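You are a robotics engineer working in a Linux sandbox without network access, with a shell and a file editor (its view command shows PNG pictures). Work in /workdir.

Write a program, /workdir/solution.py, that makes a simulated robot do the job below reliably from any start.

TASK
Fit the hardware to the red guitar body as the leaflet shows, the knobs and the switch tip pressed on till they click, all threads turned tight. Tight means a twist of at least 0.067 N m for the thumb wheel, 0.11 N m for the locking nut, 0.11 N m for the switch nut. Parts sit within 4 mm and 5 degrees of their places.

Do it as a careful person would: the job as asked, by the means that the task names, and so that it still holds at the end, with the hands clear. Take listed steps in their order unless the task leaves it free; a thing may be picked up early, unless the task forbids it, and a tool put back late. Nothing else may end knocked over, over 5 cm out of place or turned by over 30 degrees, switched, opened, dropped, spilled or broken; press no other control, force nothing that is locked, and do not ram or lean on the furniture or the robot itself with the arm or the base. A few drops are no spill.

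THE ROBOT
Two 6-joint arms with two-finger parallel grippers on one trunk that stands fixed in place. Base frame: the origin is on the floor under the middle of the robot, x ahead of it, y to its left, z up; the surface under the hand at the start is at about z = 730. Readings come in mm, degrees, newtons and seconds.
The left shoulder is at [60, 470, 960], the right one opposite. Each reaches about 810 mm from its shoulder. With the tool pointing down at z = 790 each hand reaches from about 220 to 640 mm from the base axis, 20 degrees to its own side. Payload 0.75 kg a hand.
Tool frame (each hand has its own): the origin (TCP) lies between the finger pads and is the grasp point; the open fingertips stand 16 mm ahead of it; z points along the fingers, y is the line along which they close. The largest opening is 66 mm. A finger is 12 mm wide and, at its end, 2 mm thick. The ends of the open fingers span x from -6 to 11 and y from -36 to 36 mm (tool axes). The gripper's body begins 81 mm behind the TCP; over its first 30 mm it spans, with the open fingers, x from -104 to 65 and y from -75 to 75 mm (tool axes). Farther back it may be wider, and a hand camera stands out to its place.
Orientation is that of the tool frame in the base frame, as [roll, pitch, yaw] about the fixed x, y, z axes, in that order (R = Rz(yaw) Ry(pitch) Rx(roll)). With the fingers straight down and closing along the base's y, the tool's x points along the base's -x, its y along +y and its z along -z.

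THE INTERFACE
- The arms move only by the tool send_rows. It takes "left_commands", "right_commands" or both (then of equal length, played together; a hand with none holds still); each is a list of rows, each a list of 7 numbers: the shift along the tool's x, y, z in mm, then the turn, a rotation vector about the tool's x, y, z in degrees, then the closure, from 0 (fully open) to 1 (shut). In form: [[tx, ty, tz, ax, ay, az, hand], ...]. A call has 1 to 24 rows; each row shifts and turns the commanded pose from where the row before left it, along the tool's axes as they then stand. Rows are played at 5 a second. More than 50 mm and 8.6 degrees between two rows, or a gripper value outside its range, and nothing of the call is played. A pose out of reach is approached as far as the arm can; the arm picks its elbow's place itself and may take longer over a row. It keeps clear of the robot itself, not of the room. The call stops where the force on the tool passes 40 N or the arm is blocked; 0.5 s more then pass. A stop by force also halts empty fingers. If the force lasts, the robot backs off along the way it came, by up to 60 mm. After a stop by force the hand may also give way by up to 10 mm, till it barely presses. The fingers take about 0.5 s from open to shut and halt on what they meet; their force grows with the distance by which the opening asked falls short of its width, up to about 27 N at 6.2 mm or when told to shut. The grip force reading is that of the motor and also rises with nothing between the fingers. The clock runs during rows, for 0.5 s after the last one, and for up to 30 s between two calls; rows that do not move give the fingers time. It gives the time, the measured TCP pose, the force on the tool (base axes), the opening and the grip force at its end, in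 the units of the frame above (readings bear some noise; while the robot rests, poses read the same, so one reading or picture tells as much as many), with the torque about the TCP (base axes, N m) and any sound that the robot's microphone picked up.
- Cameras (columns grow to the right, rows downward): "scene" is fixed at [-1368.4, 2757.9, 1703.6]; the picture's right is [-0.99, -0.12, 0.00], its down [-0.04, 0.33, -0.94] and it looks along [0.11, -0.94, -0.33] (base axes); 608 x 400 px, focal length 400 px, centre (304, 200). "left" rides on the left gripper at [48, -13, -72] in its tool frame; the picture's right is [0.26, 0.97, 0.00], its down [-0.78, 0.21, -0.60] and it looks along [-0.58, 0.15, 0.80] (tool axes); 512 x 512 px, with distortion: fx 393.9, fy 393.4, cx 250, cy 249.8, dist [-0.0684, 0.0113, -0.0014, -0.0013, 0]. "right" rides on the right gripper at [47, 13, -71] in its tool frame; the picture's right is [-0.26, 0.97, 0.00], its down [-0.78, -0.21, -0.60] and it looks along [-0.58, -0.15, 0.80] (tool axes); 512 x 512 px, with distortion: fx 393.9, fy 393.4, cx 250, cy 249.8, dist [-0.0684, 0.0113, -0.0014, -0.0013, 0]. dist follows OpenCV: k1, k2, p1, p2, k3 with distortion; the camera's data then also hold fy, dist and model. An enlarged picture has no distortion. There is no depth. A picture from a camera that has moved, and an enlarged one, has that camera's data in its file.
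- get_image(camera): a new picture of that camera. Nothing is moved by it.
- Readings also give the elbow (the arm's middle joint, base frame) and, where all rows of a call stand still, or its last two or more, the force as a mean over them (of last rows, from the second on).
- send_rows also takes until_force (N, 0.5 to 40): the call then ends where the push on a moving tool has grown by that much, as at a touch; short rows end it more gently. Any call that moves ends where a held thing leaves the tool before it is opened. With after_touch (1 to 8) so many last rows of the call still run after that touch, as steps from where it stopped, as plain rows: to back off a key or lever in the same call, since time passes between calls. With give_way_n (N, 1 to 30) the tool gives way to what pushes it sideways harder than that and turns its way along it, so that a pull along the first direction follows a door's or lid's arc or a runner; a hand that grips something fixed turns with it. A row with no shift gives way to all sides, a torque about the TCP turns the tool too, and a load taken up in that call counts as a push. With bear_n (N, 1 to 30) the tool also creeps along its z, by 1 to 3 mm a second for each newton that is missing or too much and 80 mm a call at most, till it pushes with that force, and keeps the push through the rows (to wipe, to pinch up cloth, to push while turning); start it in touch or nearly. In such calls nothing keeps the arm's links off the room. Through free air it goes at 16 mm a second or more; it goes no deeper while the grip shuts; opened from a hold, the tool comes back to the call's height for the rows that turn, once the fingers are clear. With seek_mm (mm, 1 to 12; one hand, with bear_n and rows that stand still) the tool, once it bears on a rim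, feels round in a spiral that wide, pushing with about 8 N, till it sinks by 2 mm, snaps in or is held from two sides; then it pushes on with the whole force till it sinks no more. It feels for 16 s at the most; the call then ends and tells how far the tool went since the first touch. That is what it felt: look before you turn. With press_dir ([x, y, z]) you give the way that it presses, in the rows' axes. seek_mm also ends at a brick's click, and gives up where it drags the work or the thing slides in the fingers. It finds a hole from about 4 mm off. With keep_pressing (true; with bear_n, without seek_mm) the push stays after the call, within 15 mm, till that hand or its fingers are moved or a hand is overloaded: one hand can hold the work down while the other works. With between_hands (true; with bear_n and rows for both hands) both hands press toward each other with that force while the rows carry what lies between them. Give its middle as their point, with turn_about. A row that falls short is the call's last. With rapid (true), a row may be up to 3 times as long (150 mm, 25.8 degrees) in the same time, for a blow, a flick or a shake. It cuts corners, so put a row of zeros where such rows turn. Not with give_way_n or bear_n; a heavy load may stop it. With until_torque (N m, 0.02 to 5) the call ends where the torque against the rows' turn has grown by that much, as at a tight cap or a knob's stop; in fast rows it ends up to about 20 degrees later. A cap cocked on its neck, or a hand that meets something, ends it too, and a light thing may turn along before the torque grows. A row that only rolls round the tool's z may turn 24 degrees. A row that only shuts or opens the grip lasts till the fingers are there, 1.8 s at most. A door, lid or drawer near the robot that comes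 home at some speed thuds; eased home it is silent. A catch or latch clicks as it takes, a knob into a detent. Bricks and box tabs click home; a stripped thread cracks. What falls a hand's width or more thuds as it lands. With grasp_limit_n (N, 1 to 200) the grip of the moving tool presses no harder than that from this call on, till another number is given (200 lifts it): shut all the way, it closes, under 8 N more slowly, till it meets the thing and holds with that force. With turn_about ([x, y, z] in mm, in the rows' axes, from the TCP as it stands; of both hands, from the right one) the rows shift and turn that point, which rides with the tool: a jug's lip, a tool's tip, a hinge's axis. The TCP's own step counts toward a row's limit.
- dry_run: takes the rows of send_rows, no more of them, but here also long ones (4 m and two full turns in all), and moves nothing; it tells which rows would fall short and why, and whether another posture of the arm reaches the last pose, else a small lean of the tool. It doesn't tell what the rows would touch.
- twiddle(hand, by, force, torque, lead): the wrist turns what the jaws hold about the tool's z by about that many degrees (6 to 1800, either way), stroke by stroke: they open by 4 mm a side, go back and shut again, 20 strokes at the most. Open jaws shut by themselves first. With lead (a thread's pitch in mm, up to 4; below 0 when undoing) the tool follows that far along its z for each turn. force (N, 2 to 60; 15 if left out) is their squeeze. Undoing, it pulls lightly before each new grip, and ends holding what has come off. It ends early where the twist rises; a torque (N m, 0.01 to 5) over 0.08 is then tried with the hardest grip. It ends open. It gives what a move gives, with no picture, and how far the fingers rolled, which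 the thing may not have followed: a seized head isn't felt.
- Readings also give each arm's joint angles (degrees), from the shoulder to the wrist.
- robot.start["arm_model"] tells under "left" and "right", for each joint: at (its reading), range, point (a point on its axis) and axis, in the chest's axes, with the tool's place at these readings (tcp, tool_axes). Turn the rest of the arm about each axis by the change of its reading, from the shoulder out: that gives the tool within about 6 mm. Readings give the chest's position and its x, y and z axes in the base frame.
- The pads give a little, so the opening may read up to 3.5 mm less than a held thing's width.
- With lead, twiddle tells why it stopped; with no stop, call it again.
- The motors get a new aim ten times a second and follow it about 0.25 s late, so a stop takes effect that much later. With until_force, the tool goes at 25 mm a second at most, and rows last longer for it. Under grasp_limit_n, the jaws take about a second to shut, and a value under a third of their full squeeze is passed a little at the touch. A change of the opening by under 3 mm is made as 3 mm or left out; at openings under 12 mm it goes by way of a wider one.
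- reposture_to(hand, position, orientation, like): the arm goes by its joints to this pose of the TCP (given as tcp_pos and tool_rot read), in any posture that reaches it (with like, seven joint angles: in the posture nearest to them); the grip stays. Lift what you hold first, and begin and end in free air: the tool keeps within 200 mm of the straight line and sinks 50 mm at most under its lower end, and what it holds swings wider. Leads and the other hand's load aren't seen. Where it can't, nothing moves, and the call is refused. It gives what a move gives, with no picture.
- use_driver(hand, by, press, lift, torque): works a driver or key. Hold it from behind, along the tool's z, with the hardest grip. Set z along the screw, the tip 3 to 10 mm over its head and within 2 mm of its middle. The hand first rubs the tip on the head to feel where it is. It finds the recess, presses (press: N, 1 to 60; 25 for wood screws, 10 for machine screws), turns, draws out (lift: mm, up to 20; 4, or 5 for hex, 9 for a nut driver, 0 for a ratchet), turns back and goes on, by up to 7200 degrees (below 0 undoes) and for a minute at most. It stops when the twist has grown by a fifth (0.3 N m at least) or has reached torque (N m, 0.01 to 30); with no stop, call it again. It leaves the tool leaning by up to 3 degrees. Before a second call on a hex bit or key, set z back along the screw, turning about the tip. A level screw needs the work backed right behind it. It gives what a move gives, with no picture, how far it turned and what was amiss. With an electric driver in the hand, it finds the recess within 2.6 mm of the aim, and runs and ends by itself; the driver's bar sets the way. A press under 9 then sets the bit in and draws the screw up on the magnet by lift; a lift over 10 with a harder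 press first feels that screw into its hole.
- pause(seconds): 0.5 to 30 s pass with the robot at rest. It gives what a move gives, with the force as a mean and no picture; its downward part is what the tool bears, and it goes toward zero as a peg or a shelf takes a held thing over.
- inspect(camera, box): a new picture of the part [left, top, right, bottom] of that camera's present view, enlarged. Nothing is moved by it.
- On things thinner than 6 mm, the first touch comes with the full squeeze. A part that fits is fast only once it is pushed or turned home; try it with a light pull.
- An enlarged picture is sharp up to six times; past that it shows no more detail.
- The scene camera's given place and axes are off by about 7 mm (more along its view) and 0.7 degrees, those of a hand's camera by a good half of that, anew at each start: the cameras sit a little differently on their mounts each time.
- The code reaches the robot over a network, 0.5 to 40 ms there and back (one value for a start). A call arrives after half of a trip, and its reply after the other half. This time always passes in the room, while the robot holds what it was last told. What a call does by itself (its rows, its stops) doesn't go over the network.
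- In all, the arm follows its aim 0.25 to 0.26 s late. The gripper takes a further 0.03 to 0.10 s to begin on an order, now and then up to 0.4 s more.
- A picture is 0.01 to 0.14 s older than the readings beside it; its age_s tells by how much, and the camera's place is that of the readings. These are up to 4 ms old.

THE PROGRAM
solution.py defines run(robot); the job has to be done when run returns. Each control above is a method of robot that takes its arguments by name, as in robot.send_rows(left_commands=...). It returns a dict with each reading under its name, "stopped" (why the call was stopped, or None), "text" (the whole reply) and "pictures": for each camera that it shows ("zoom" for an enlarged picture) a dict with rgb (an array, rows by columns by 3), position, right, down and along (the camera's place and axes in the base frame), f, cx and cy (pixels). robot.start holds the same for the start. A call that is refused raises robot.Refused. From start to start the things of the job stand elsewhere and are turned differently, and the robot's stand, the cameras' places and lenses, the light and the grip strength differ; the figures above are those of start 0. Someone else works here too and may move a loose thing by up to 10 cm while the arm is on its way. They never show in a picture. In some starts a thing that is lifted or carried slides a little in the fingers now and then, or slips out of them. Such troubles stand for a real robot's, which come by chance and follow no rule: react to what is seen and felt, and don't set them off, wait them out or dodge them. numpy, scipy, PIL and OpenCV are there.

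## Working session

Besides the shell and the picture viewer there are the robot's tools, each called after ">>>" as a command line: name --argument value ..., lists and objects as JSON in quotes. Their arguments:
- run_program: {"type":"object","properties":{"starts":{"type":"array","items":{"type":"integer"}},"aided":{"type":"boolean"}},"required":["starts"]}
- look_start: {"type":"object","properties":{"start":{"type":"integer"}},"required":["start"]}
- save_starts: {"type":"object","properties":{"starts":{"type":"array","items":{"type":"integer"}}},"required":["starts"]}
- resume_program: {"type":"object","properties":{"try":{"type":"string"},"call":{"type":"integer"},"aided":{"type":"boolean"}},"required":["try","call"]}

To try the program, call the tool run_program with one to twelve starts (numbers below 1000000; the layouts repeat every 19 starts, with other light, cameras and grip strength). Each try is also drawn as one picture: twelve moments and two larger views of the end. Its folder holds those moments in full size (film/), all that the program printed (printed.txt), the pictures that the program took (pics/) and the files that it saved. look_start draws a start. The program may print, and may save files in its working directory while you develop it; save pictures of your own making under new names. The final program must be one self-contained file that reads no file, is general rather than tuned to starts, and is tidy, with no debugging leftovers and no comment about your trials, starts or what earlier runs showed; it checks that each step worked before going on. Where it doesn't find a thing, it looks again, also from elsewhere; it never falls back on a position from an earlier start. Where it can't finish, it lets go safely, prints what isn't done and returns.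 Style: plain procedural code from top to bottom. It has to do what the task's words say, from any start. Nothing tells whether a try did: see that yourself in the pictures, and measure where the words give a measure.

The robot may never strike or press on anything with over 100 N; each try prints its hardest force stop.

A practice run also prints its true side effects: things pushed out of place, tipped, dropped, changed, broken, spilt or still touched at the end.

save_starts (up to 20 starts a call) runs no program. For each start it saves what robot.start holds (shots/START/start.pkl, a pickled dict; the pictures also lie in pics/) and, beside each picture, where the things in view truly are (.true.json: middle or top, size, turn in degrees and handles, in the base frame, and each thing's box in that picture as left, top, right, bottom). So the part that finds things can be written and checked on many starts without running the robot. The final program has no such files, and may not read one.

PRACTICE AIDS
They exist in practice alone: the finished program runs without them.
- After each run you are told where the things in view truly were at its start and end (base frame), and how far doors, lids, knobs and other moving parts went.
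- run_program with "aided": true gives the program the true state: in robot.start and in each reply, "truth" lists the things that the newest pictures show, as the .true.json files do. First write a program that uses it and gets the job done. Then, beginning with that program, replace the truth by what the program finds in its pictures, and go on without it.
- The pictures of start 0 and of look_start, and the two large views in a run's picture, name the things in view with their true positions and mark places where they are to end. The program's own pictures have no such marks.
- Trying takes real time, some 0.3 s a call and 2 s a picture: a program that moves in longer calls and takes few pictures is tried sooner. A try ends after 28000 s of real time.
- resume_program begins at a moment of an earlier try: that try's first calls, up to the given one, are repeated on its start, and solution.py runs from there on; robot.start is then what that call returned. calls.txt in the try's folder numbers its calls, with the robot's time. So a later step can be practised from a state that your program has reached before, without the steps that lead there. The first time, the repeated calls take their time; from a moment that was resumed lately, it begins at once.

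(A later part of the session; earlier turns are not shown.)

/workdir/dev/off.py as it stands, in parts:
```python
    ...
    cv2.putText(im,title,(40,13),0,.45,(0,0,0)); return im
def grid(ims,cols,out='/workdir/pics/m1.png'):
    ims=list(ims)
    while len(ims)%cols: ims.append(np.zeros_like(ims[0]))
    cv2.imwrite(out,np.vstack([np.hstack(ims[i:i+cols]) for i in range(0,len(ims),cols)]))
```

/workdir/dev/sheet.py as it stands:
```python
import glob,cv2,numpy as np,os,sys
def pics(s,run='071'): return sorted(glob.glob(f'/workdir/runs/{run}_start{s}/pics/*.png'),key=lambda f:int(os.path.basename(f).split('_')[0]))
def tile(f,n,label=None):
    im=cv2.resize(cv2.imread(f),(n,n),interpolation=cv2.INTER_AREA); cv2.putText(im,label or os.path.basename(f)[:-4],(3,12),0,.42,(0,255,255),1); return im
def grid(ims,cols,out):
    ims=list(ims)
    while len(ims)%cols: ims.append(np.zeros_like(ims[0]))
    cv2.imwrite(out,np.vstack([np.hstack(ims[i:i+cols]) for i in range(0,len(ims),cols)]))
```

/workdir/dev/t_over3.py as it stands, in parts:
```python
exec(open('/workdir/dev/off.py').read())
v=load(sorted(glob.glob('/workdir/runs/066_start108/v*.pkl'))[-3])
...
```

>>> run_program --starts '[132,133,134,135,136,137,138,139,140,141,142,143]' --aided false

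```text
start 132: the program ran to its end; ended at 1862 s after 1239 calls; force stops 3, the hardest at 40 N; side effects: none; picture: runs/072_start132/film.png
truly, at the start (base frame, mm): open-coil pickup middle [503.0, 239.0, 742.0], turned -86.0 degrees; pickup ring middle [558.0, -380.0, 749.0], turned -102.0 degrees; covered pickup middle [364.0, 251.0, 742.0], turned -69.0 degrees; pickup ring middle [538.0, -478.0, 749.0], turned -102.0 degrees; guitar bridge middle [656.0, 240.0, 736.0], turned -89.0 degrees; tailpiece middle [569.0, 309.0, 737.0], turned -100.0 degrees; switch washer middle [474.0, -342.0, 748.0], turned -102.0 degrees; thumb wheel middle [419.0, -316.0, 749.0], turned -102.0 degrees; locking nut middle [396.0, -426.0, 746.0], turned -102.0 degrees; thumb wheel middle [407.0, -371.0, 749.0], turned -102.0 degrees; locking nut middle [384.0, -480.0, 746.0], turned -102.0 degrees; volume knob middle [360.0, -304.0, 747.0], turned -102.0 degrees; volume knob middle [337.0, -413.0, 747.0], turned -102.0 degrees; tone knob middle [348.0, -359.0, 747.0], turned -102.0 degrees; tone knob middle [325.0, -468.0, 747.0], turned -102.0 degrees; switch nut middle [460.0, -410.0, 751.0], turned -102.0 degrees
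truly, at the end (base frame, mm): open-coil pickup middle [370.0, -99.0, 777.0], turned -76.0 degrees; pickup ring middle [370.0, -99.0, 782.0], turned -76.0 degrees; covered pickup middle [392.0, -189.0, 777.0], turned -76.0 degrees; pickup ring middle [391.0, -189.0, 782.0], turned -76.0 degrees; guitar bridge middle [357.0, -57.0, 794.0], turned -76.0 degrees; tailpiece middle [347.0, -12.0, 790.0], turned -76.0 degrees; switch washer middle [305.0, -186.0, 778.0], turned -67.0 degrees; thumb wheel middle [394.0, -48.0, 787.0], turned -104.0 degrees; locking nut middle [387.0, -3.0, 801.0], turned -57.0 degrees; thumb wheel middle [322.0, -66.0, 785.0], turned -49.0 degrees; locking nut middle [307.0, -23.0, 799.0], turned -43.0 degrees; volume knob middle [266.0, -68.0, 788.0], turned -83.0 degrees; volume knob middle [221.0, -38.0, 787.0], turned -107.0 degrees; tone knob middle [255.0, 8.0, 787.0], turned -93.0 degrees; tone knob middle [215.0, 37.0, 787.0], turned -96.0 degrees; switch nut middle [306.0, -185.0, 783.0], turned -69.0 degrees
All parts are fitted.

start 133: the program ran to its end; ended at 1740 s after 1174 calls; force stops 0; side effects: none; picture: runs/072_start133/film.png
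truly, at the start (base frame, mm): open-coil pickup middle [470.0, 300.0, 742.0], turned -76.0 degrees; pickup ring middle [571.0, -372.0, 749.0], turned -79.0 degrees; covered pickup middle [360.0, 238.0, 742.0], turned -64.0 degrees; pickup ring middle [590.0, -470.0, 749.0], turned -79.0 degrees; tailpiece middle [742.0, 251.0, 737.0], turned -118.0 degrees; switch washer middle [479.0, -370.0, 748.0], turned -79.0 degrees; thumb wheel middle [417.0, -367.0, 749.0], turned -79.0 degrees; locking nut middle [438.0, -477.0, 746.0], turned -79.0 degrees; thumb wheel middle [428.0, -422.0, 749.0], turned -79.0 degrees; locking nut middle [449.0, -532.0, 746.0], turned -79.0 degrees; volume knob middle [358.0, -379.0, 747.0], turned -79.0 degrees; volume knob middle [380.0, -489.0, 747.0], turned -79.0 degrees; tone knob middle [369.0, -434.0, 747.0], turned -79.0 degrees; tone knob middle [390.0, -544.0, 747.0], turned -79.0 degrees; switch nut middle [492.0, -438.0, 751.0], turned -79.0 degrees; switch tip middle [504.0, -502.0, 749.0], turned -79.0 degrees
truly, at the end (base frame, mm): open-coil pickup middle [360.0, -97.0, 777.0], turned -83.0 degrees; pickup ring middle [361.0, -96.0, 782.0], turned -83.0 degrees; covered pickup middle [372.0, -189.0, 777.0], turned -82.0 degrees; pickup ring middle [371.0, -189.0, 782.0], turned -82.0 degrees; guitar bridge middle [354.0, -54.0, 794.0], turned -82.0 degrees; tailpiece middle [348.0, -8.0, 790.0], turned -83.0 degrees; switch washer middle [287.0, -176.0, 778.0], turned -40.0 degrees; thumb wheel middle [390.0, -49.0, 787.0], turned -58.0 degrees; locking nut middle [388.0, -3.0, 801.0], turned -37.0 degrees; thumb wheel middle [317.0, -59.0, 785.0], turned -28.0 degrees; locking nut middle [306.0, -14.0, 799.0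], turned -24.0 degrees; volume knob middle [261.0, -55.0, 787.0], turned -57.0 degrees; volume knob middle [220.0, -20.0, 787.0], turned -76.0 degrees; tone knob middle [258.0, 22.0, 787.0], turned -48.0 degrees; tone knob middle [222.0, 55.0, 787.0], turned -72.0 degrees; switch nut middle [287.0, -175.0, 783.0], turned -31.0 degrees
Clicked, but not made out in the last pictures: switch tip

start 134: the program ran to its end; ended at 1929 s after 1266 calls; force stops 2, the hardest at 40 N; side effects: none; picture: runs/072_start134/film.png
truly, at the start (base frame, mm): open-coil pickup middle [457.0, 289.0, 742.0], turned -76.0 degrees; pickup ring middle [597.0, -354.0, 749.0], turned -75.0 degrees; covered pickup middle [340.0, 271.0, 742.0], turned -114.0 degrees; pickup ring middle [624.0, -450.0, 749.0], turned -75.0 degrees; guitar bridge middle [590.0, 253.0, 736.0], turned -97.0 degrees; tailpiece middle [652.0, 321.0, 737.0], turned -116.0 degrees; switch washer middle [505.0, -358.0, 748.0], turned -75.0 degrees; thumb wheel middle [443.0, -361.0, 749.0], turned -75.0 degrees; locking nut middle [473.0, -469.0, 746.0], turned -75.0 degrees; thumb wheel middle [458.0, -415.0, 749.0], turned -75.0 degrees; locking nut middle [488.0, -523.0, 746.0], turned -75.0 degrees; volume knob middle [386.0, -377.0, 747.0], turned -75.0 degrees; volume knob middle [415.0, -485.0, 747.0], turned -75.0 degrees; tone knob middle [401.0, -431.0, 747.0], turned -75.0 degrees; tone knob middle [430.0, -539.0, 747.0], turned -75.0 degrees; switch nut middle [524.0, -426.0, 751.0], turned -75.0 degrees
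truly, at the end (base frame, mm): open-coil pickup middle [381.0, -97.0, 777.0], turned -69.0 degrees; pickup ring middle [380.0, -97.0, 782.0], turned -69.0 degrees; covered pickup middle [413.0, -182.0, 778.0], turned -69.0 degrees; pickup ring middle [414.0, -183.0, 783.0], turned -69.0 degrees; guitar bridge middle [366.0, -56.0, 795.0], turned -70.0 degrees; tailpiece middle [349.0, -11.0, 790.0], turned -70.0 degrees; switch washer middle [328.0, -188.0, 779.0], turned -43.0 degrees; thumb wheel middle [401.0, -42.0, 787.0], turned -33.0 degrees; locking nut middle [388.0, 2.0, 801.0], turned -54.0 degrees; thumb wheel middle [331.0, -68.0, 785.0], turned -4.0 degrees; locking nut middle [311.0, -26.0, 799.0], turned -18.0 degrees; volume knob middle [276.0, -76.0, 788.0], turned -57.0 degrees; volume knob middle [228.0, -51.0, 787.0], turned -72.0 degrees; tone knob middle [257.0, -2.0, 787.0], turned -57.0 degrees; tone knob middle [214.0, 23.0, 787.0], turned -65.0 degrees; switch nut middle [328.0, -188.0, 784.0], turned -62.0 degrees
All parts are fitted.

start 135: the program ran to its end; ended at 1848 s after 1253 calls; force stops 1, the hardest at 40 N; side effects: none; picture: runs/072_start135/film.png
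truly, at the start (base frame, mm): open-coil pickup middle [387.0, 272.0, 742.0], turned -66.0 degrees; pickup ring middle [698.0, -396.0, 749.0], turned -104.0 degrees; covered pickup middle [426.0, 352.0, 742.0], turned -80.0 degrees; pickup ring middle [675.0, -493.0, 749.0], turned -104.0 degrees; guitar bridge middle [701.0, 261.0, 736.0], turned -66.0 degrees; tailpiece middle [684.0, 344.0, 737.0], turned -95.0 degrees; switch washer middle [615.0, -356.0, 748.0], turned -104.0 degrees; thumb wheel middle [560.0, -328.0, 749.0], turned -104.0 degrees; locking nut middle [534.0, -437.0, 746.0], turned -104.0 degrees; thumb wheel middle [547.0, -383.0, 749.0], turned -104.0 degrees; locking nut middle [521.0, -491.0, 746.0], turned -104.0 degrees; volume knob middle [502.0, -314.0, 747.0], turned -104.0 degrees; volume knob middle [476.0, -423.0, 747.0], turned -104.0 degrees; tone knob middle [489.0, -368.0, 747.0], turned -104.0 degrees; tone knob middle [463.0, -477.0, 747.0], turned -104.0 degrees; switch nut middle [599.0, -424.0, 751.0], turned -104.0 degrees
truly, at the end (base frame, mm): open-coil pickup middle [369.0, -102.0, 777.0], turned -77.0 degrees; pickup ring middle [370.0, -102.0, 782.0], turned -77.0 degrees; covered pickup middle [392.0, -192.0, 777.0], turned -76.0 degrees; pickup ring middle [392.0, -192.0, 782.0], turned -76.0 degrees; guitar bridge middle [358.0, -59.0, 794.0], turned -76.0 degrees; tailpiece middle [346.0, -15.0, 790.0], turned -77.0 degrees; switch washer middle [306.0, -187.0, 778.0], turned -66.0 degrees; thumb wheel middle [394.0, -51.0, 787.0], turned -64.0 degrees; locking nut middle [386.0, -5.0, 801.0], turned -83.0 degrees; thumb wheel middle [322.0, -68.0, 785.0], turned -52.0 degrees; locking nut middle [307.0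, -25.0, 799.0], turned -54.0 degrees; volume knob middle [266.0, -70.0, 788.0], turned -88.0 degrees; volume knob middle [221.0, -40.0, 787.0], turned -110.0 degrees; tone knob middle [255.0, 5.0, 787.0], turned -98.0 degrees; tone knob middle [215.0, 35.0, 787.0], turned -103.0 degrees; switch nut middle [305.0, -187.0, 783.0], turned -88.0 degrees
All parts are fitted.

start 136: the program ran to its end; ended at 1823 s after 1234 calls; force stops 0; side effects: none; picture: runs/072_start136/film.png
truly, at the start (base frame, mm): open-coil pickup middle [412.0, 274.0, 742.0], turned -54.0 degrees; pickup ring middle [602.0, -418.0, 749.0], turned -107.0 degrees; covered pickup middle [470.0, 378.0, 742.0], turned -70.0 degrees; pickup ring middle [574.0, -514.0, 749.0], turned -107.0 degrees; guitar bridge middle [620.0, 243.0, 736.0], turned -80.0 degrees; tailpiece middle [582.0, 336.0, 737.0], turned -125.0 degrees; thumb wheel middle [468.0, -342.0, 749.0], turned -107.0 degrees; locking nut middle [436.0, -450.0, 746.0], turned -107.0 degrees; thumb wheel middle [452.0, -396.0, 749.0], turned -107.0 degrees; locking nut middle [420.0, -504.0, 746.0], turned -107.0 degrees; volume knob middle [411.0, -325.0, 747.0], turned -107.0 degrees; volume knob middle [379.0, -433.0, 747.0], turned -107.0 degrees; tone knob middle [395.0, -379.0, 747.0], turned -107.0 degrees; tone knob middle [363.0, -486.0, 747.0], turned -107.0 degrees; switch nut middle [502.0, -440.0, 751.0], turned -107.0 degrees; switch tip middle [483.0, -502.0, 749.0], turned -107.0 degrees
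truly, at the end (base frame, mm): open-coil pickup middle [368.0, -96.0, 777.0], turned -78.0 degrees; pickup ring middle [368.0, -96.0, 782.0], turned -78.0 degrees; covered pickup middle [388.0, -185.0, 777.0], turned -78.0 degrees; pickup ring middle [388.0, -185.0, 782.0], turned -78.0 degrees; guitar bridge middle [358.0, -53.0, 794.0], turned -78.0 degrees; tailpiece middle [349.0, -7.0, 790.0], turned -78.0 degrees; switch washer middle [301.0, -180.0, 778.0], turned -68.0 degrees; thumb wheel middle [394.0, -45.0, 787.0], turned -70.0 degrees; locking nut middle [388.0, 0.0, 801.0], turned -74.0 degrees; thumb wheel middle [322.0, -61.0, 785.0], turned -58.0 degrees; locking nut middle [308.0, -17.0, 799.0], turned -66.0 degrees; volume knob middle [266.0, -61.0, 788.0], turned -96.0 degrees; volume knob middle [222.0, -30.0, 787.0], turned -112.0 degrees; tone knob middle [257.0, 15.0, 787.0], turned -103.0 degrees; tone knob middle [218.0, 45.0, 787.0], turned -104.0 degrees; switch nut middle [302.0, -179.0, 783.0], turned -74.0 degrees
All parts are fitted.

start 137: the program ran to its end; ended at 1714 s after 1168 calls; force stops 0; side effects: none; picture: runs/072_start137/film.png
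truly, at the start (base frame, mm): open-coil pickup middle [418.0, 263.0, 742.0], turned -75.0 degrees; pickup ring middle [621.0, -431.0, 749.0], turned -114.0 degrees; covered pickup middle [460.0, 329.0, 742.0], turned -87.0 degrees; pickup ring middle [581.0, -523.0, 749.0], turned -114.0 degrees; guitar bridge middle [719.0, 266.0, 736.0], turned -71.0 degrees; tailpiece middle [606.0, 302.0, 737.0], turned -98.0 degrees; switch washer middle [546.0, -377.0, 748.0], turned -114.0 degrees; thumb wheel middle [497.0, -340.0, 749.0], turned -114.0 degrees; locking nut middle [452.0, -443.0, 746.0], turned -114.0 degrees; thumb wheel middle [475.0, -391.0, 749.0], turned -114.0 degrees; locking nut middle [430.0, -494.0, 746.0], turned -114.0 degrees; volume knob middle [442.0, -316.0, 747.0], turned -114.0 degrees; volume knob middle [397.0, -419.0, 747.0], turned -114.0 degrees; tone knob middle [420.0, -367.0, 747.0], turned -114.0 degrees; tone knob middle [375.0, -470.0, 747.0], turned -114.0 degrees; switch nut middle [518.0, -441.0, 751.0], turned -114.0 degrees
truly, at the end (base frame, mm): open-coil pickup middle [364.0, -96.0, 777.0], turned -78.0 degrees; pickup ring middle [364.0, -96.0, 782.0], turned -77.0 degrees; covered pickup middle [384.0, -187.0, 777.0], turned -78.0 degrees; pickup ring middle [383.0, -187.0, 782.0], turned -78.0 degrees; guitar bridge middle [354.0, -54.0, 794.0], turned -78.0 degrees; tailpiece middle [344.0, -9.0, 789.0], turned -78.0 degrees; switch washer middle [298.0, -179.0, 778.0], turned -74.0 degrees; thumb wheel middle [391.0, -46.0, 787.0], turned -78.0 degrees; locking nut middle [384.0, 0.0, 800.0], turned -79.0 degrees; thumb wheel middle [318.0, -61.0, 785.0], turned -47.0 degrees; locking nut middle [304.0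, -17.0, 799.0], turned -61.0 degrees; volume knob middle [262.0, -61.0, 787.0], turned -104.0 degrees; volume knob middle [218.0, -30.0, 787.0], turned -122.0 degrees; tone knob middle [254.0, 15.0, 787.0], turned -112.0 degrees; tone knob middle [214.0, 45.0, 787.0], turned -111.0 degrees; switch nut middle [298.0, -179.0, 783.0], turned -87.0 degrees
All parts are fitted.

start 138: the program ran to its end; ended at 1693 s after 1164 calls; force stops 0; side effects: none; picture: runs/072_start138/film.png
truly, at the start (base frame, mm): open-coil pickup middle [412.0, 260.0, 742.0], turned -89.0 degrees; pickup ring middle [603.0, -355.0, 749.0], turned -95.0 degrees; covered pickup middle [499.0, 361.0, 742.0], turned -88.0 degrees; pickup ring middle [594.0, -455.0, 749.0], turned -95.0 degrees; guitar bridge middle [676.0, 246.0, 736.0], turned -94.0 degrees; tailpiece middle [705.0, 339.0, 737.0], turned -115.0 degrees; thumb wheel middle [456.0, -309.0, 749.0], turned -95.0 degrees; locking nut middle [447.0, -420.0, 746.0], turned -95.0 degrees; thumb wheel middle [451.0, -364.0, 749.0], turned -95.0 degrees; locking nut middle [442.0, -476.0, 746.0], turned -95.0 degrees; volume knob middle [396.0, -304.0, 747.0], turned -95.0 degrees; volume knob middle [387.0, -415.0, 747.0], turned -95.0 degrees; tone knob middle [392.0, -359.0, 747.0], turned -95.0 degrees; tone knob middle [382.0, -471.0, 747.0], turned -95.0 degrees; switch nut middle [509.0, -397.0, 751.0], turned -95.0 degrees; switch tip middle [504.0, -462.0, 749.0], turned -95.0 degrees
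truly, at the end (base frame, mm): open-coil pickup middle [362.0, -96.0, 777.0], turned -81.0 degrees; pickup ring middle [362.0, -96.0, 782.0], turned -81.0 degrees; covered pickup middle [376.0, -188.0, 777.0], turned -81.0 degrees; pickup ring middle [375.0, -188.0, 782.0], turned -81.0 degrees; guitar bridge middle [354.0, -53.0, 794.0], turned -81.0 degrees; tailpiece middle [347.0, -8.0, 790.0], turned -82.0 degrees; switch washer middle [292.0, -177.0, 778.0], turned -58.0 degrees; thumb wheel middle [391.0, -48.0, 787.0], turned -57.0 degrees; locking nut middle [387.0, -2.0, 801.0], turned -85.0 degrees; thumb wheel middle [318.0, -60.0, 785.0], turned -49.0 degrees; locking nut middle [306.0, -15.0, 799.0], turned -44.0 degrees; volume knob middle [261.0, -57.0, 787.0], turned -152.0 degrees; volume knob middle [219.0, -23.0, 787.0], turned -101.0 degrees; tone knob middle [257.0, 19.0, 787.0], turned -89.0 degrees; tone knob middle [219.0, 52.0, 787.0], turned -91.0 degrees; switch nut middle [291.0, -177.0, 783.0], turned -64.0 degrees
Clicked, but not made out in the last pictures: switch tip

start 139: the program ran to its end; ended at 1645 s after 1161 calls; force stops 0; side effects: none; picture: runs/072_start139/film.png
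truly, at the start (base frame, mm): open-coil pickup middle [498.0, 245.0, 742.0], turned -79.0 degrees; pickup ring middle [635.0, -379.0, 749.0], turned -84.0 degrees; covered pickup middle [496.0, 328.0, 742.0], turned -98.0 degrees; pickup ring middle [645.0, -479.0, 749.0], turned -84.0 degrees; guitar bridge middle [676.0, 243.0, 736.0], turned -70.0 degrees; tailpiece middle [690.0, 343.0, 737.0], turned -123.0 degrees; switch washer middle [544.0, -369.0, 748.0], turned -84.0 degrees; thumb wheel middle [483.0, -361.0, 749.0], turned -84.0 degrees; locking nut middle [494.0, -472.0, 746.0], turned -84.0 degrees; thumb wheel middle [488.0, -416.0, 749.0], turned -84.0 degrees; volume knob middle [423.0, -367.0, 747.0], turned -84.0 degrees; volume knob middle [434.0, -478.0, 747.0], turned -84.0 degrees; tone knob middle [429.0, -422.0, 747.0], turned -84.0 degrees; tone knob middle [440.0, -534.0, 747.0], turned -84.0 degrees; switch nut middle [551.0, -438.0, 751.0], turned -84.0 degrees; switch tip middle [557.0, -503.0, 749.0], turned -84.0 degrees
truly, at the end (base frame, mm): open-coil pickup middle [363.0, -96.0, 777.0], turned -79.0 degrees; pickup ring middle [363.0, -96.0, 782.0], turned -78.0 degrees; covered pickup middle [381.0, -187.0, 777.0], turned -79.0 degrees; pickup ring middle [380.0, -187.0, 782.0], turned -79.0 degrees; guitar bridge middle [353.0, -53.0, 794.0], turned -79.0 degrees; tailpiece middle [344.0, -8.0, 790.0], turned -79.0 degrees; switch washer middle [294.0, -179.0, 778.0], turned -46.0 degrees; thumb wheel middle [389.0, -47.0, 787.0], turned -48.0 degrees; locking nut middle [384.0, -1.0, 800.0], turned -38.0 degrees; thumb wheel middle [317.0, -62.0, 785.0], turned -33.0 degrees; locking nut middle [304.0, -17.0, 799.0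], turned -26.0 degrees; volume knob middle [261.0, -61.0, 787.0], turned -66.0 degrees; volume knob middle [217.0, -29.0, 787.0], turned -82.0 degrees; tone knob middle [253.0, 15.0, 787.0], turned -67.0 degrees; tone knob middle [214.0, 46.0, 787.0], turned -74.0 degrees; switch nut middle [295.0, -179.0, 783.0], turned -60.0 degrees
Clicked, but not made out in the last pictures: switch tip

start 140: the program ran to its end; ended at 1653 s after 1152 calls; force stops 0; side effects: none; picture: runs/072_start140/film.png
truly, at the start (base frame, mm): open-coil pickup middle [415.0, 256.0, 742.0], turned -75.0 degrees; pickup ring middle [642.0, -364.0, 749.0], turned -81.0 degrees; covered pickup middle [390.0, 346.0, 742.0], turned -59.0 degrees; pickup ring middle [658.0, -462.0, 749.0], turned -81.0 degrees; guitar bridge middle [522.0, 258.0, 736.0], turned -66.0 degrees; tailpiece middle [715.0, 299.0, 737.0], turned -101.0 degrees; switch washer middle [550.0, -359.0, 748.0], turned -81.0 degrees; thumb wheel middle [488.0, -355.0, 749.0], turned -81.0 degrees; locking nut middle [507.0, -465.0, 746.0], turned -81.0 degrees; thumb wheel middle [497.0, -410.0, 749.0], turned -81.0 degrees; locking nut middle [516.0, -520.0, 746.0], turned -81.0 degrees; volume knob middle [429.0, -365.0, 747.0], turned -81.0 degrees; volume knob middle [447.0, -475.0, 747.0], turned -81.0 degrees; tone knob middle [438.0, -420.0, 747.0], turned -81.0 degrees; tone knob middle [456.0, -530.0, 747.0], turned -81.0 degrees; switch nut middle [561.0, -428.0, 751.0], turned -81.0 degrees
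truly, at the end (base frame, mm): open-coil pickup middle [370.0, -89.0, 777.0], turned -80.0 degrees; pickup ring middle [371.0, -88.0, 782.0], turned -80.0 degrees; covered pickup middle [386.0, -179.0, 777.0], turned -80.0 degrees; pickup ring middle [385.0, -180.0, 782.0], turned -80.0 degrees; guitar bridge middle [362.0, -46.0, 795.0], turned -80.0 degrees; tailpiece middle [355.0, 0.0, 790.0], turned -81.0 degrees; switch washer middle [300.0, -169.0, 778.0], turned -43.0 degrees; thumb wheel middle [399.0, -40.0, 787.0], turned -44.0 degrees; locking nut middle [395.0, 6.0, 801.0], turned -44.0 degrees; thumb wheel middle [327.0, -52.0, 785.0], turned -31.0 degrees; locking nut middle [315.0, -8.0, 799.0], turned -30.0 degrees; volume knob middle [270.0, -50.0, 788.0], turned -50.0 degrees; volume knob middle [228.0, -16.0, 787.0], turned -79.0 degrees; tone knob middle [265.0, 26.0, 787.0], turned -46.0 degrees; tone knob middle [227.0, 59.0, 787.0], turned -72.0 degrees; switch nut middle [301.0, -169.0, 783.0], turned -71.0 degrees
Clicked, but not made out in the last pictures: switch tip

start 141: the program ran to its end; ended at 1642 s after 1145 calls; force stops 0; side effects: none; picture: runs/072_start141/film.png
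truly, at the start (base frame, mm): open-coil pickup middle [498.0, 273.0, 742.0], turned -93.0 degrees; pickup ring middle [663.0, -393.0, 749.0], turned -99.0 degrees; covered pickup middle [377.0, 324.0, 742.0], turned -81.0 degrees; pickup ring middle [648.0, -492.0, 749.0], turned -99.0 degrees; tailpiece middle [597.0, 335.0, 737.0], turned -84.0 degrees; switch washer middle [577.0, -359.0, 748.0], turned -99.0 degrees; locking nut middle [503.0, -447.0, 746.0], turned -99.0 degrees; thumb wheel middle [512.0, -391.0, 749.0], turned -99.0 degrees; locking nut middle [494.0, -502.0, 746.0], turned -99.0 degrees; volume knob middle [461.0, -327.0, 747.0], turned -99.0 degrees; volume knob middle [444.0, -437.0, 747.0], turned -99.0 degrees; tone knob middle [452.0, -382.0, 747.0], turned -99.0 degrees; tone knob middle [435.0, -493.0, 747.0], turned -99.0 degrees; switch nut middle [567.0, -428.0, 751.0], turned -99.0 degrees; switch tip middle [557.0, -493.0, 749.0], turned -99.0 degrees; guitar body middle [557.0, -30.0, 770.0], turned -90.0 degrees
truly, at the end (base frame, mm): open-coil pickup middle [368.0, -101.0, 777.0], turned -80.0 degrees; pickup ring middle [367.0, -102.0, 782.0], turned -80.0 degrees; covered pickup middle [386.0, -191.0, 777.0], turned -79.0 degrees; pickup ring middle [386.0, -191.0, 782.0], turned -79.0 degrees; guitar bridge middle [360.0, -57.0, 795.0], turned -80.0 degrees; tailpiece middle [351.0, -12.0, 790.0], turned -80.0 degrees; switch washer middle [299.0, -182.0, 778.0], turned -61.0 degrees; thumb wheel middle [397.0, -51.0, 787.0], turned -59.0 degrees; locking nut middle [392.0, -5.0, 801.0], turned -61.0 degrees; thumb wheel middle [324.0, -64.0, 785.0], turned -51.0 degrees; locking nut middle [311.0, -20.0, 799.0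], turned -48.0 degrees; volume knob middle [267.0, -62.0, 787.0], turned -77.0 degrees; volume knob middle [225.0, -30.0, 787.0], turned -105.0 degrees; tone knob middle [262.0, 14.0, 787.0], turned -79.0 degrees; tone knob middle [223.0, 45.0, 787.0], turned -96.0 degrees; switch nut middle [300.0, -181.0, 783.0], turned -70.0 degrees
Clicked, but not made out in the last pictures: switch tip

start 142: the program ran to its end; ended at 1678 s after 1164 calls; force stops 0; side effects: none; picture: runs/072_start142/film.png
truly, at the start (base frame, mm): open-coil pickup middle [501.0, 291.0, 742.0], turned -77.0 degrees; pickup ring middle [582.0, -377.0, 749.0], turned -82.0 degrees; covered pickup middle [378.0, 318.0, 742.0], turned -96.0 degrees; pickup ring middle [596.0, -476.0, 749.0], turned -82.0 degrees; guitar bridge middle [596.0, 237.0, 736.0], turned -94.0 degrees; switch washer middle [490.0, -370.0, 748.0], turned -82.0 degrees; thumb wheel middle [428.0, -365.0, 749.0], turned -82.0 degrees; locking nut middle [445.0, -476.0, 746.0], turned -82.0 degrees; thumb wheel middle [437.0, -420.0, 749.0], turned -82.0 degrees; locking nut middle [453.0, -531.0, 746.0], turned -82.0 degrees; volume knob middle [369.0, -374.0, 747.0], turned -82.0 degrees; volume knob middle [385.0, -484.0, 747.0], turned -82.0 degrees; tone knob middle [377.0, -429.0, 747.0], turned -82.0 degrees; tone knob middle [393.0, -540.0, 747.0], turned -82.0 degrees; switch nut middle [500.0, -440.0, 751.0], turned -82.0 degrees; switch tip middle [509.0, -504.0, 749.0], turned -82.0 degrees
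truly, at the end (base frame, mm): open-coil pickup middle [368.0, -101.0, 777.0], turned -79.0 degrees; pickup ring middle [368.0, -102.0, 782.0], turned -79.0 degrees; covered pickup middle [386.0, -191.0, 777.0], turned -79.0 degrees; pickup ring middle [385.0, -191.0, 782.0], turned -79.0 degrees; guitar bridge middle [360.0, -57.0, 795.0], turned -80.0 degrees; tailpiece middle [351.0, -13.0, 790.0], turned -80.0 degrees; switch washer middle [300.0, -183.0, 778.0], turned -65.0 degrees; thumb wheel middle [396.0, -51.0, 787.0], turned -48.0 degrees; locking nut middle [392.0, -5.0, 801.0], turned -43.0 degrees; thumb wheel middle [324.0, -65.0, 785.0], turned -18.0 degrees; locking nut middle [311.0, -20.0, 799.0], turned -28.0 degrees; volume knob middle [267.0, -63.0, 787.0], turned -64.0 degrees; volume knob middle [225.0, -30.0, 787.0], turned -80.0 degrees; tone knob middle [261.0, 13.0, 787.0], turned -64.0 degrees; tone knob middle [223.0, 44.0, 787.0], turned -71.0 degrees; switch nut middle [300.0, -182.0, 783.0], turned -47.0 degrees
All parts are fitted.

start 143: the program ran to its end; ended at 1620 s after 1132 calls; force stops 0; side effects: none; picture: runs/072_start143/film.png
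truly, at the start (base frame, mm): open-coil pickup middle [502.0, 289.0, 742.0], turned -89.0 degrees; pickup ring middle [575.0, -371.0, 749.0], turned -98.0 degrees; covered pickup middle [469.0, 348.0, 742.0], turned -88.0 degrees; pickup ring middle [561.0, -470.0, 749.0], turned -98.0 degrees; guitar bridge middle [617.0, 255.0, 736.0], turned -84.0 degrees; tailpiece middle [648.0, 328.0, 737.0], turned -74.0 degrees; switch washer middle [489.0, -338.0, 748.0], turned -98.0 degrees; thumb wheel middle [431.0, -316.0, 749.0], turned -98.0 degrees; locking nut middle [416.0, -427.0, 746.0], turned -98.0 degrees; thumb wheel middle [424.0, -371.0, 749.0], turned -98.0 degrees; locking nut middle [408.0, -482.0, 746.0], turned -98.0 degrees; volume knob middle [372.0, -307.0, 747.0], turned -98.0 degrees; volume knob middle [356.0, -418.0, 747.0], turned -98.0 degrees; tone knob middle [364.0, -363.0, 747.0], turned -98.0 degrees; tone knob middle [348.0, -474.0, 747.0], turned -98.0 degrees; switch nut middle [479.0, -407.0, 751.0], turned -98.0 degrees
truly, at the end (base frame, mm): open-coil pickup middle [367.0, -98.0, 777.0], turned -77.0 degrees; pickup ring middle [368.0, -98.0, 782.0], turned -77.0 degrees; covered pickup middle [387.0, -189.0, 777.0], turned -77.0 degrees; pickup ring middle [387.0, -189.0, 782.0], turned -77.0 degrees; guitar bridge middle [356.0, -56.0, 794.0], turned -77.0 degrees; tailpiece middle [346.0, -12.0, 790.0], turned -77.0 degrees; switch washer middle [303.0, -184.0, 778.0], turned -64.0 degrees; thumb wheel middle [393.0, -48.0, 787.0], turned -64.0 degrees; locking nut middle [386.0, -3.0, 801.0], turned -61.0 degrees; thumb wheel middle [321.0, -65.0, 785.0], turned -53.0 degrees; locking nut middle [306.0, -21.0, 799.0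], turned -47.0 degrees; volume knob middle [264.0, -66.0, 788.0], turned -102.0 degrees; volume knob middle [220.0, -35.0, 787.0], turned -106.0 degrees; tone knob middle [255.0, 10.0, 787.0], turned -86.0 degrees; tone knob middle [215.0, 39.0, 787.0], turned -95.0 degrees; switch nut middle [302.0, -184.0, 783.0], turned -69.0 degrees
Clicked, but not made out in the last pictures: switch tip
```

```bash
cd /workdir; python3 - <<'E'
import sys; sys.path.insert(0,'/workdir/dev')
from sheet import *
ims=[];ov=[]
for s in range(132,144):
    p=pics(s,'072')
    im=cv2.imread(p[-3])[90:240,180:330]; im=cv2.resize(im,None,fx=3,fy=3,interpolation=cv2.INTER_CUBIC)
    cv2.putText(im,f'{s} '+open(f'runs/072_start{s}/printed.txt').read()[:18],(3,20),0,.7,(0,255,255),2); ims.append(im)
    ov.append(tile(p[-1],480,str(s)))
grid(ims,4,'/workdir/pics/m1.png'); grid(ov,4,'/workdir/pics/m2.png')
E
```

```text
(no output)
```

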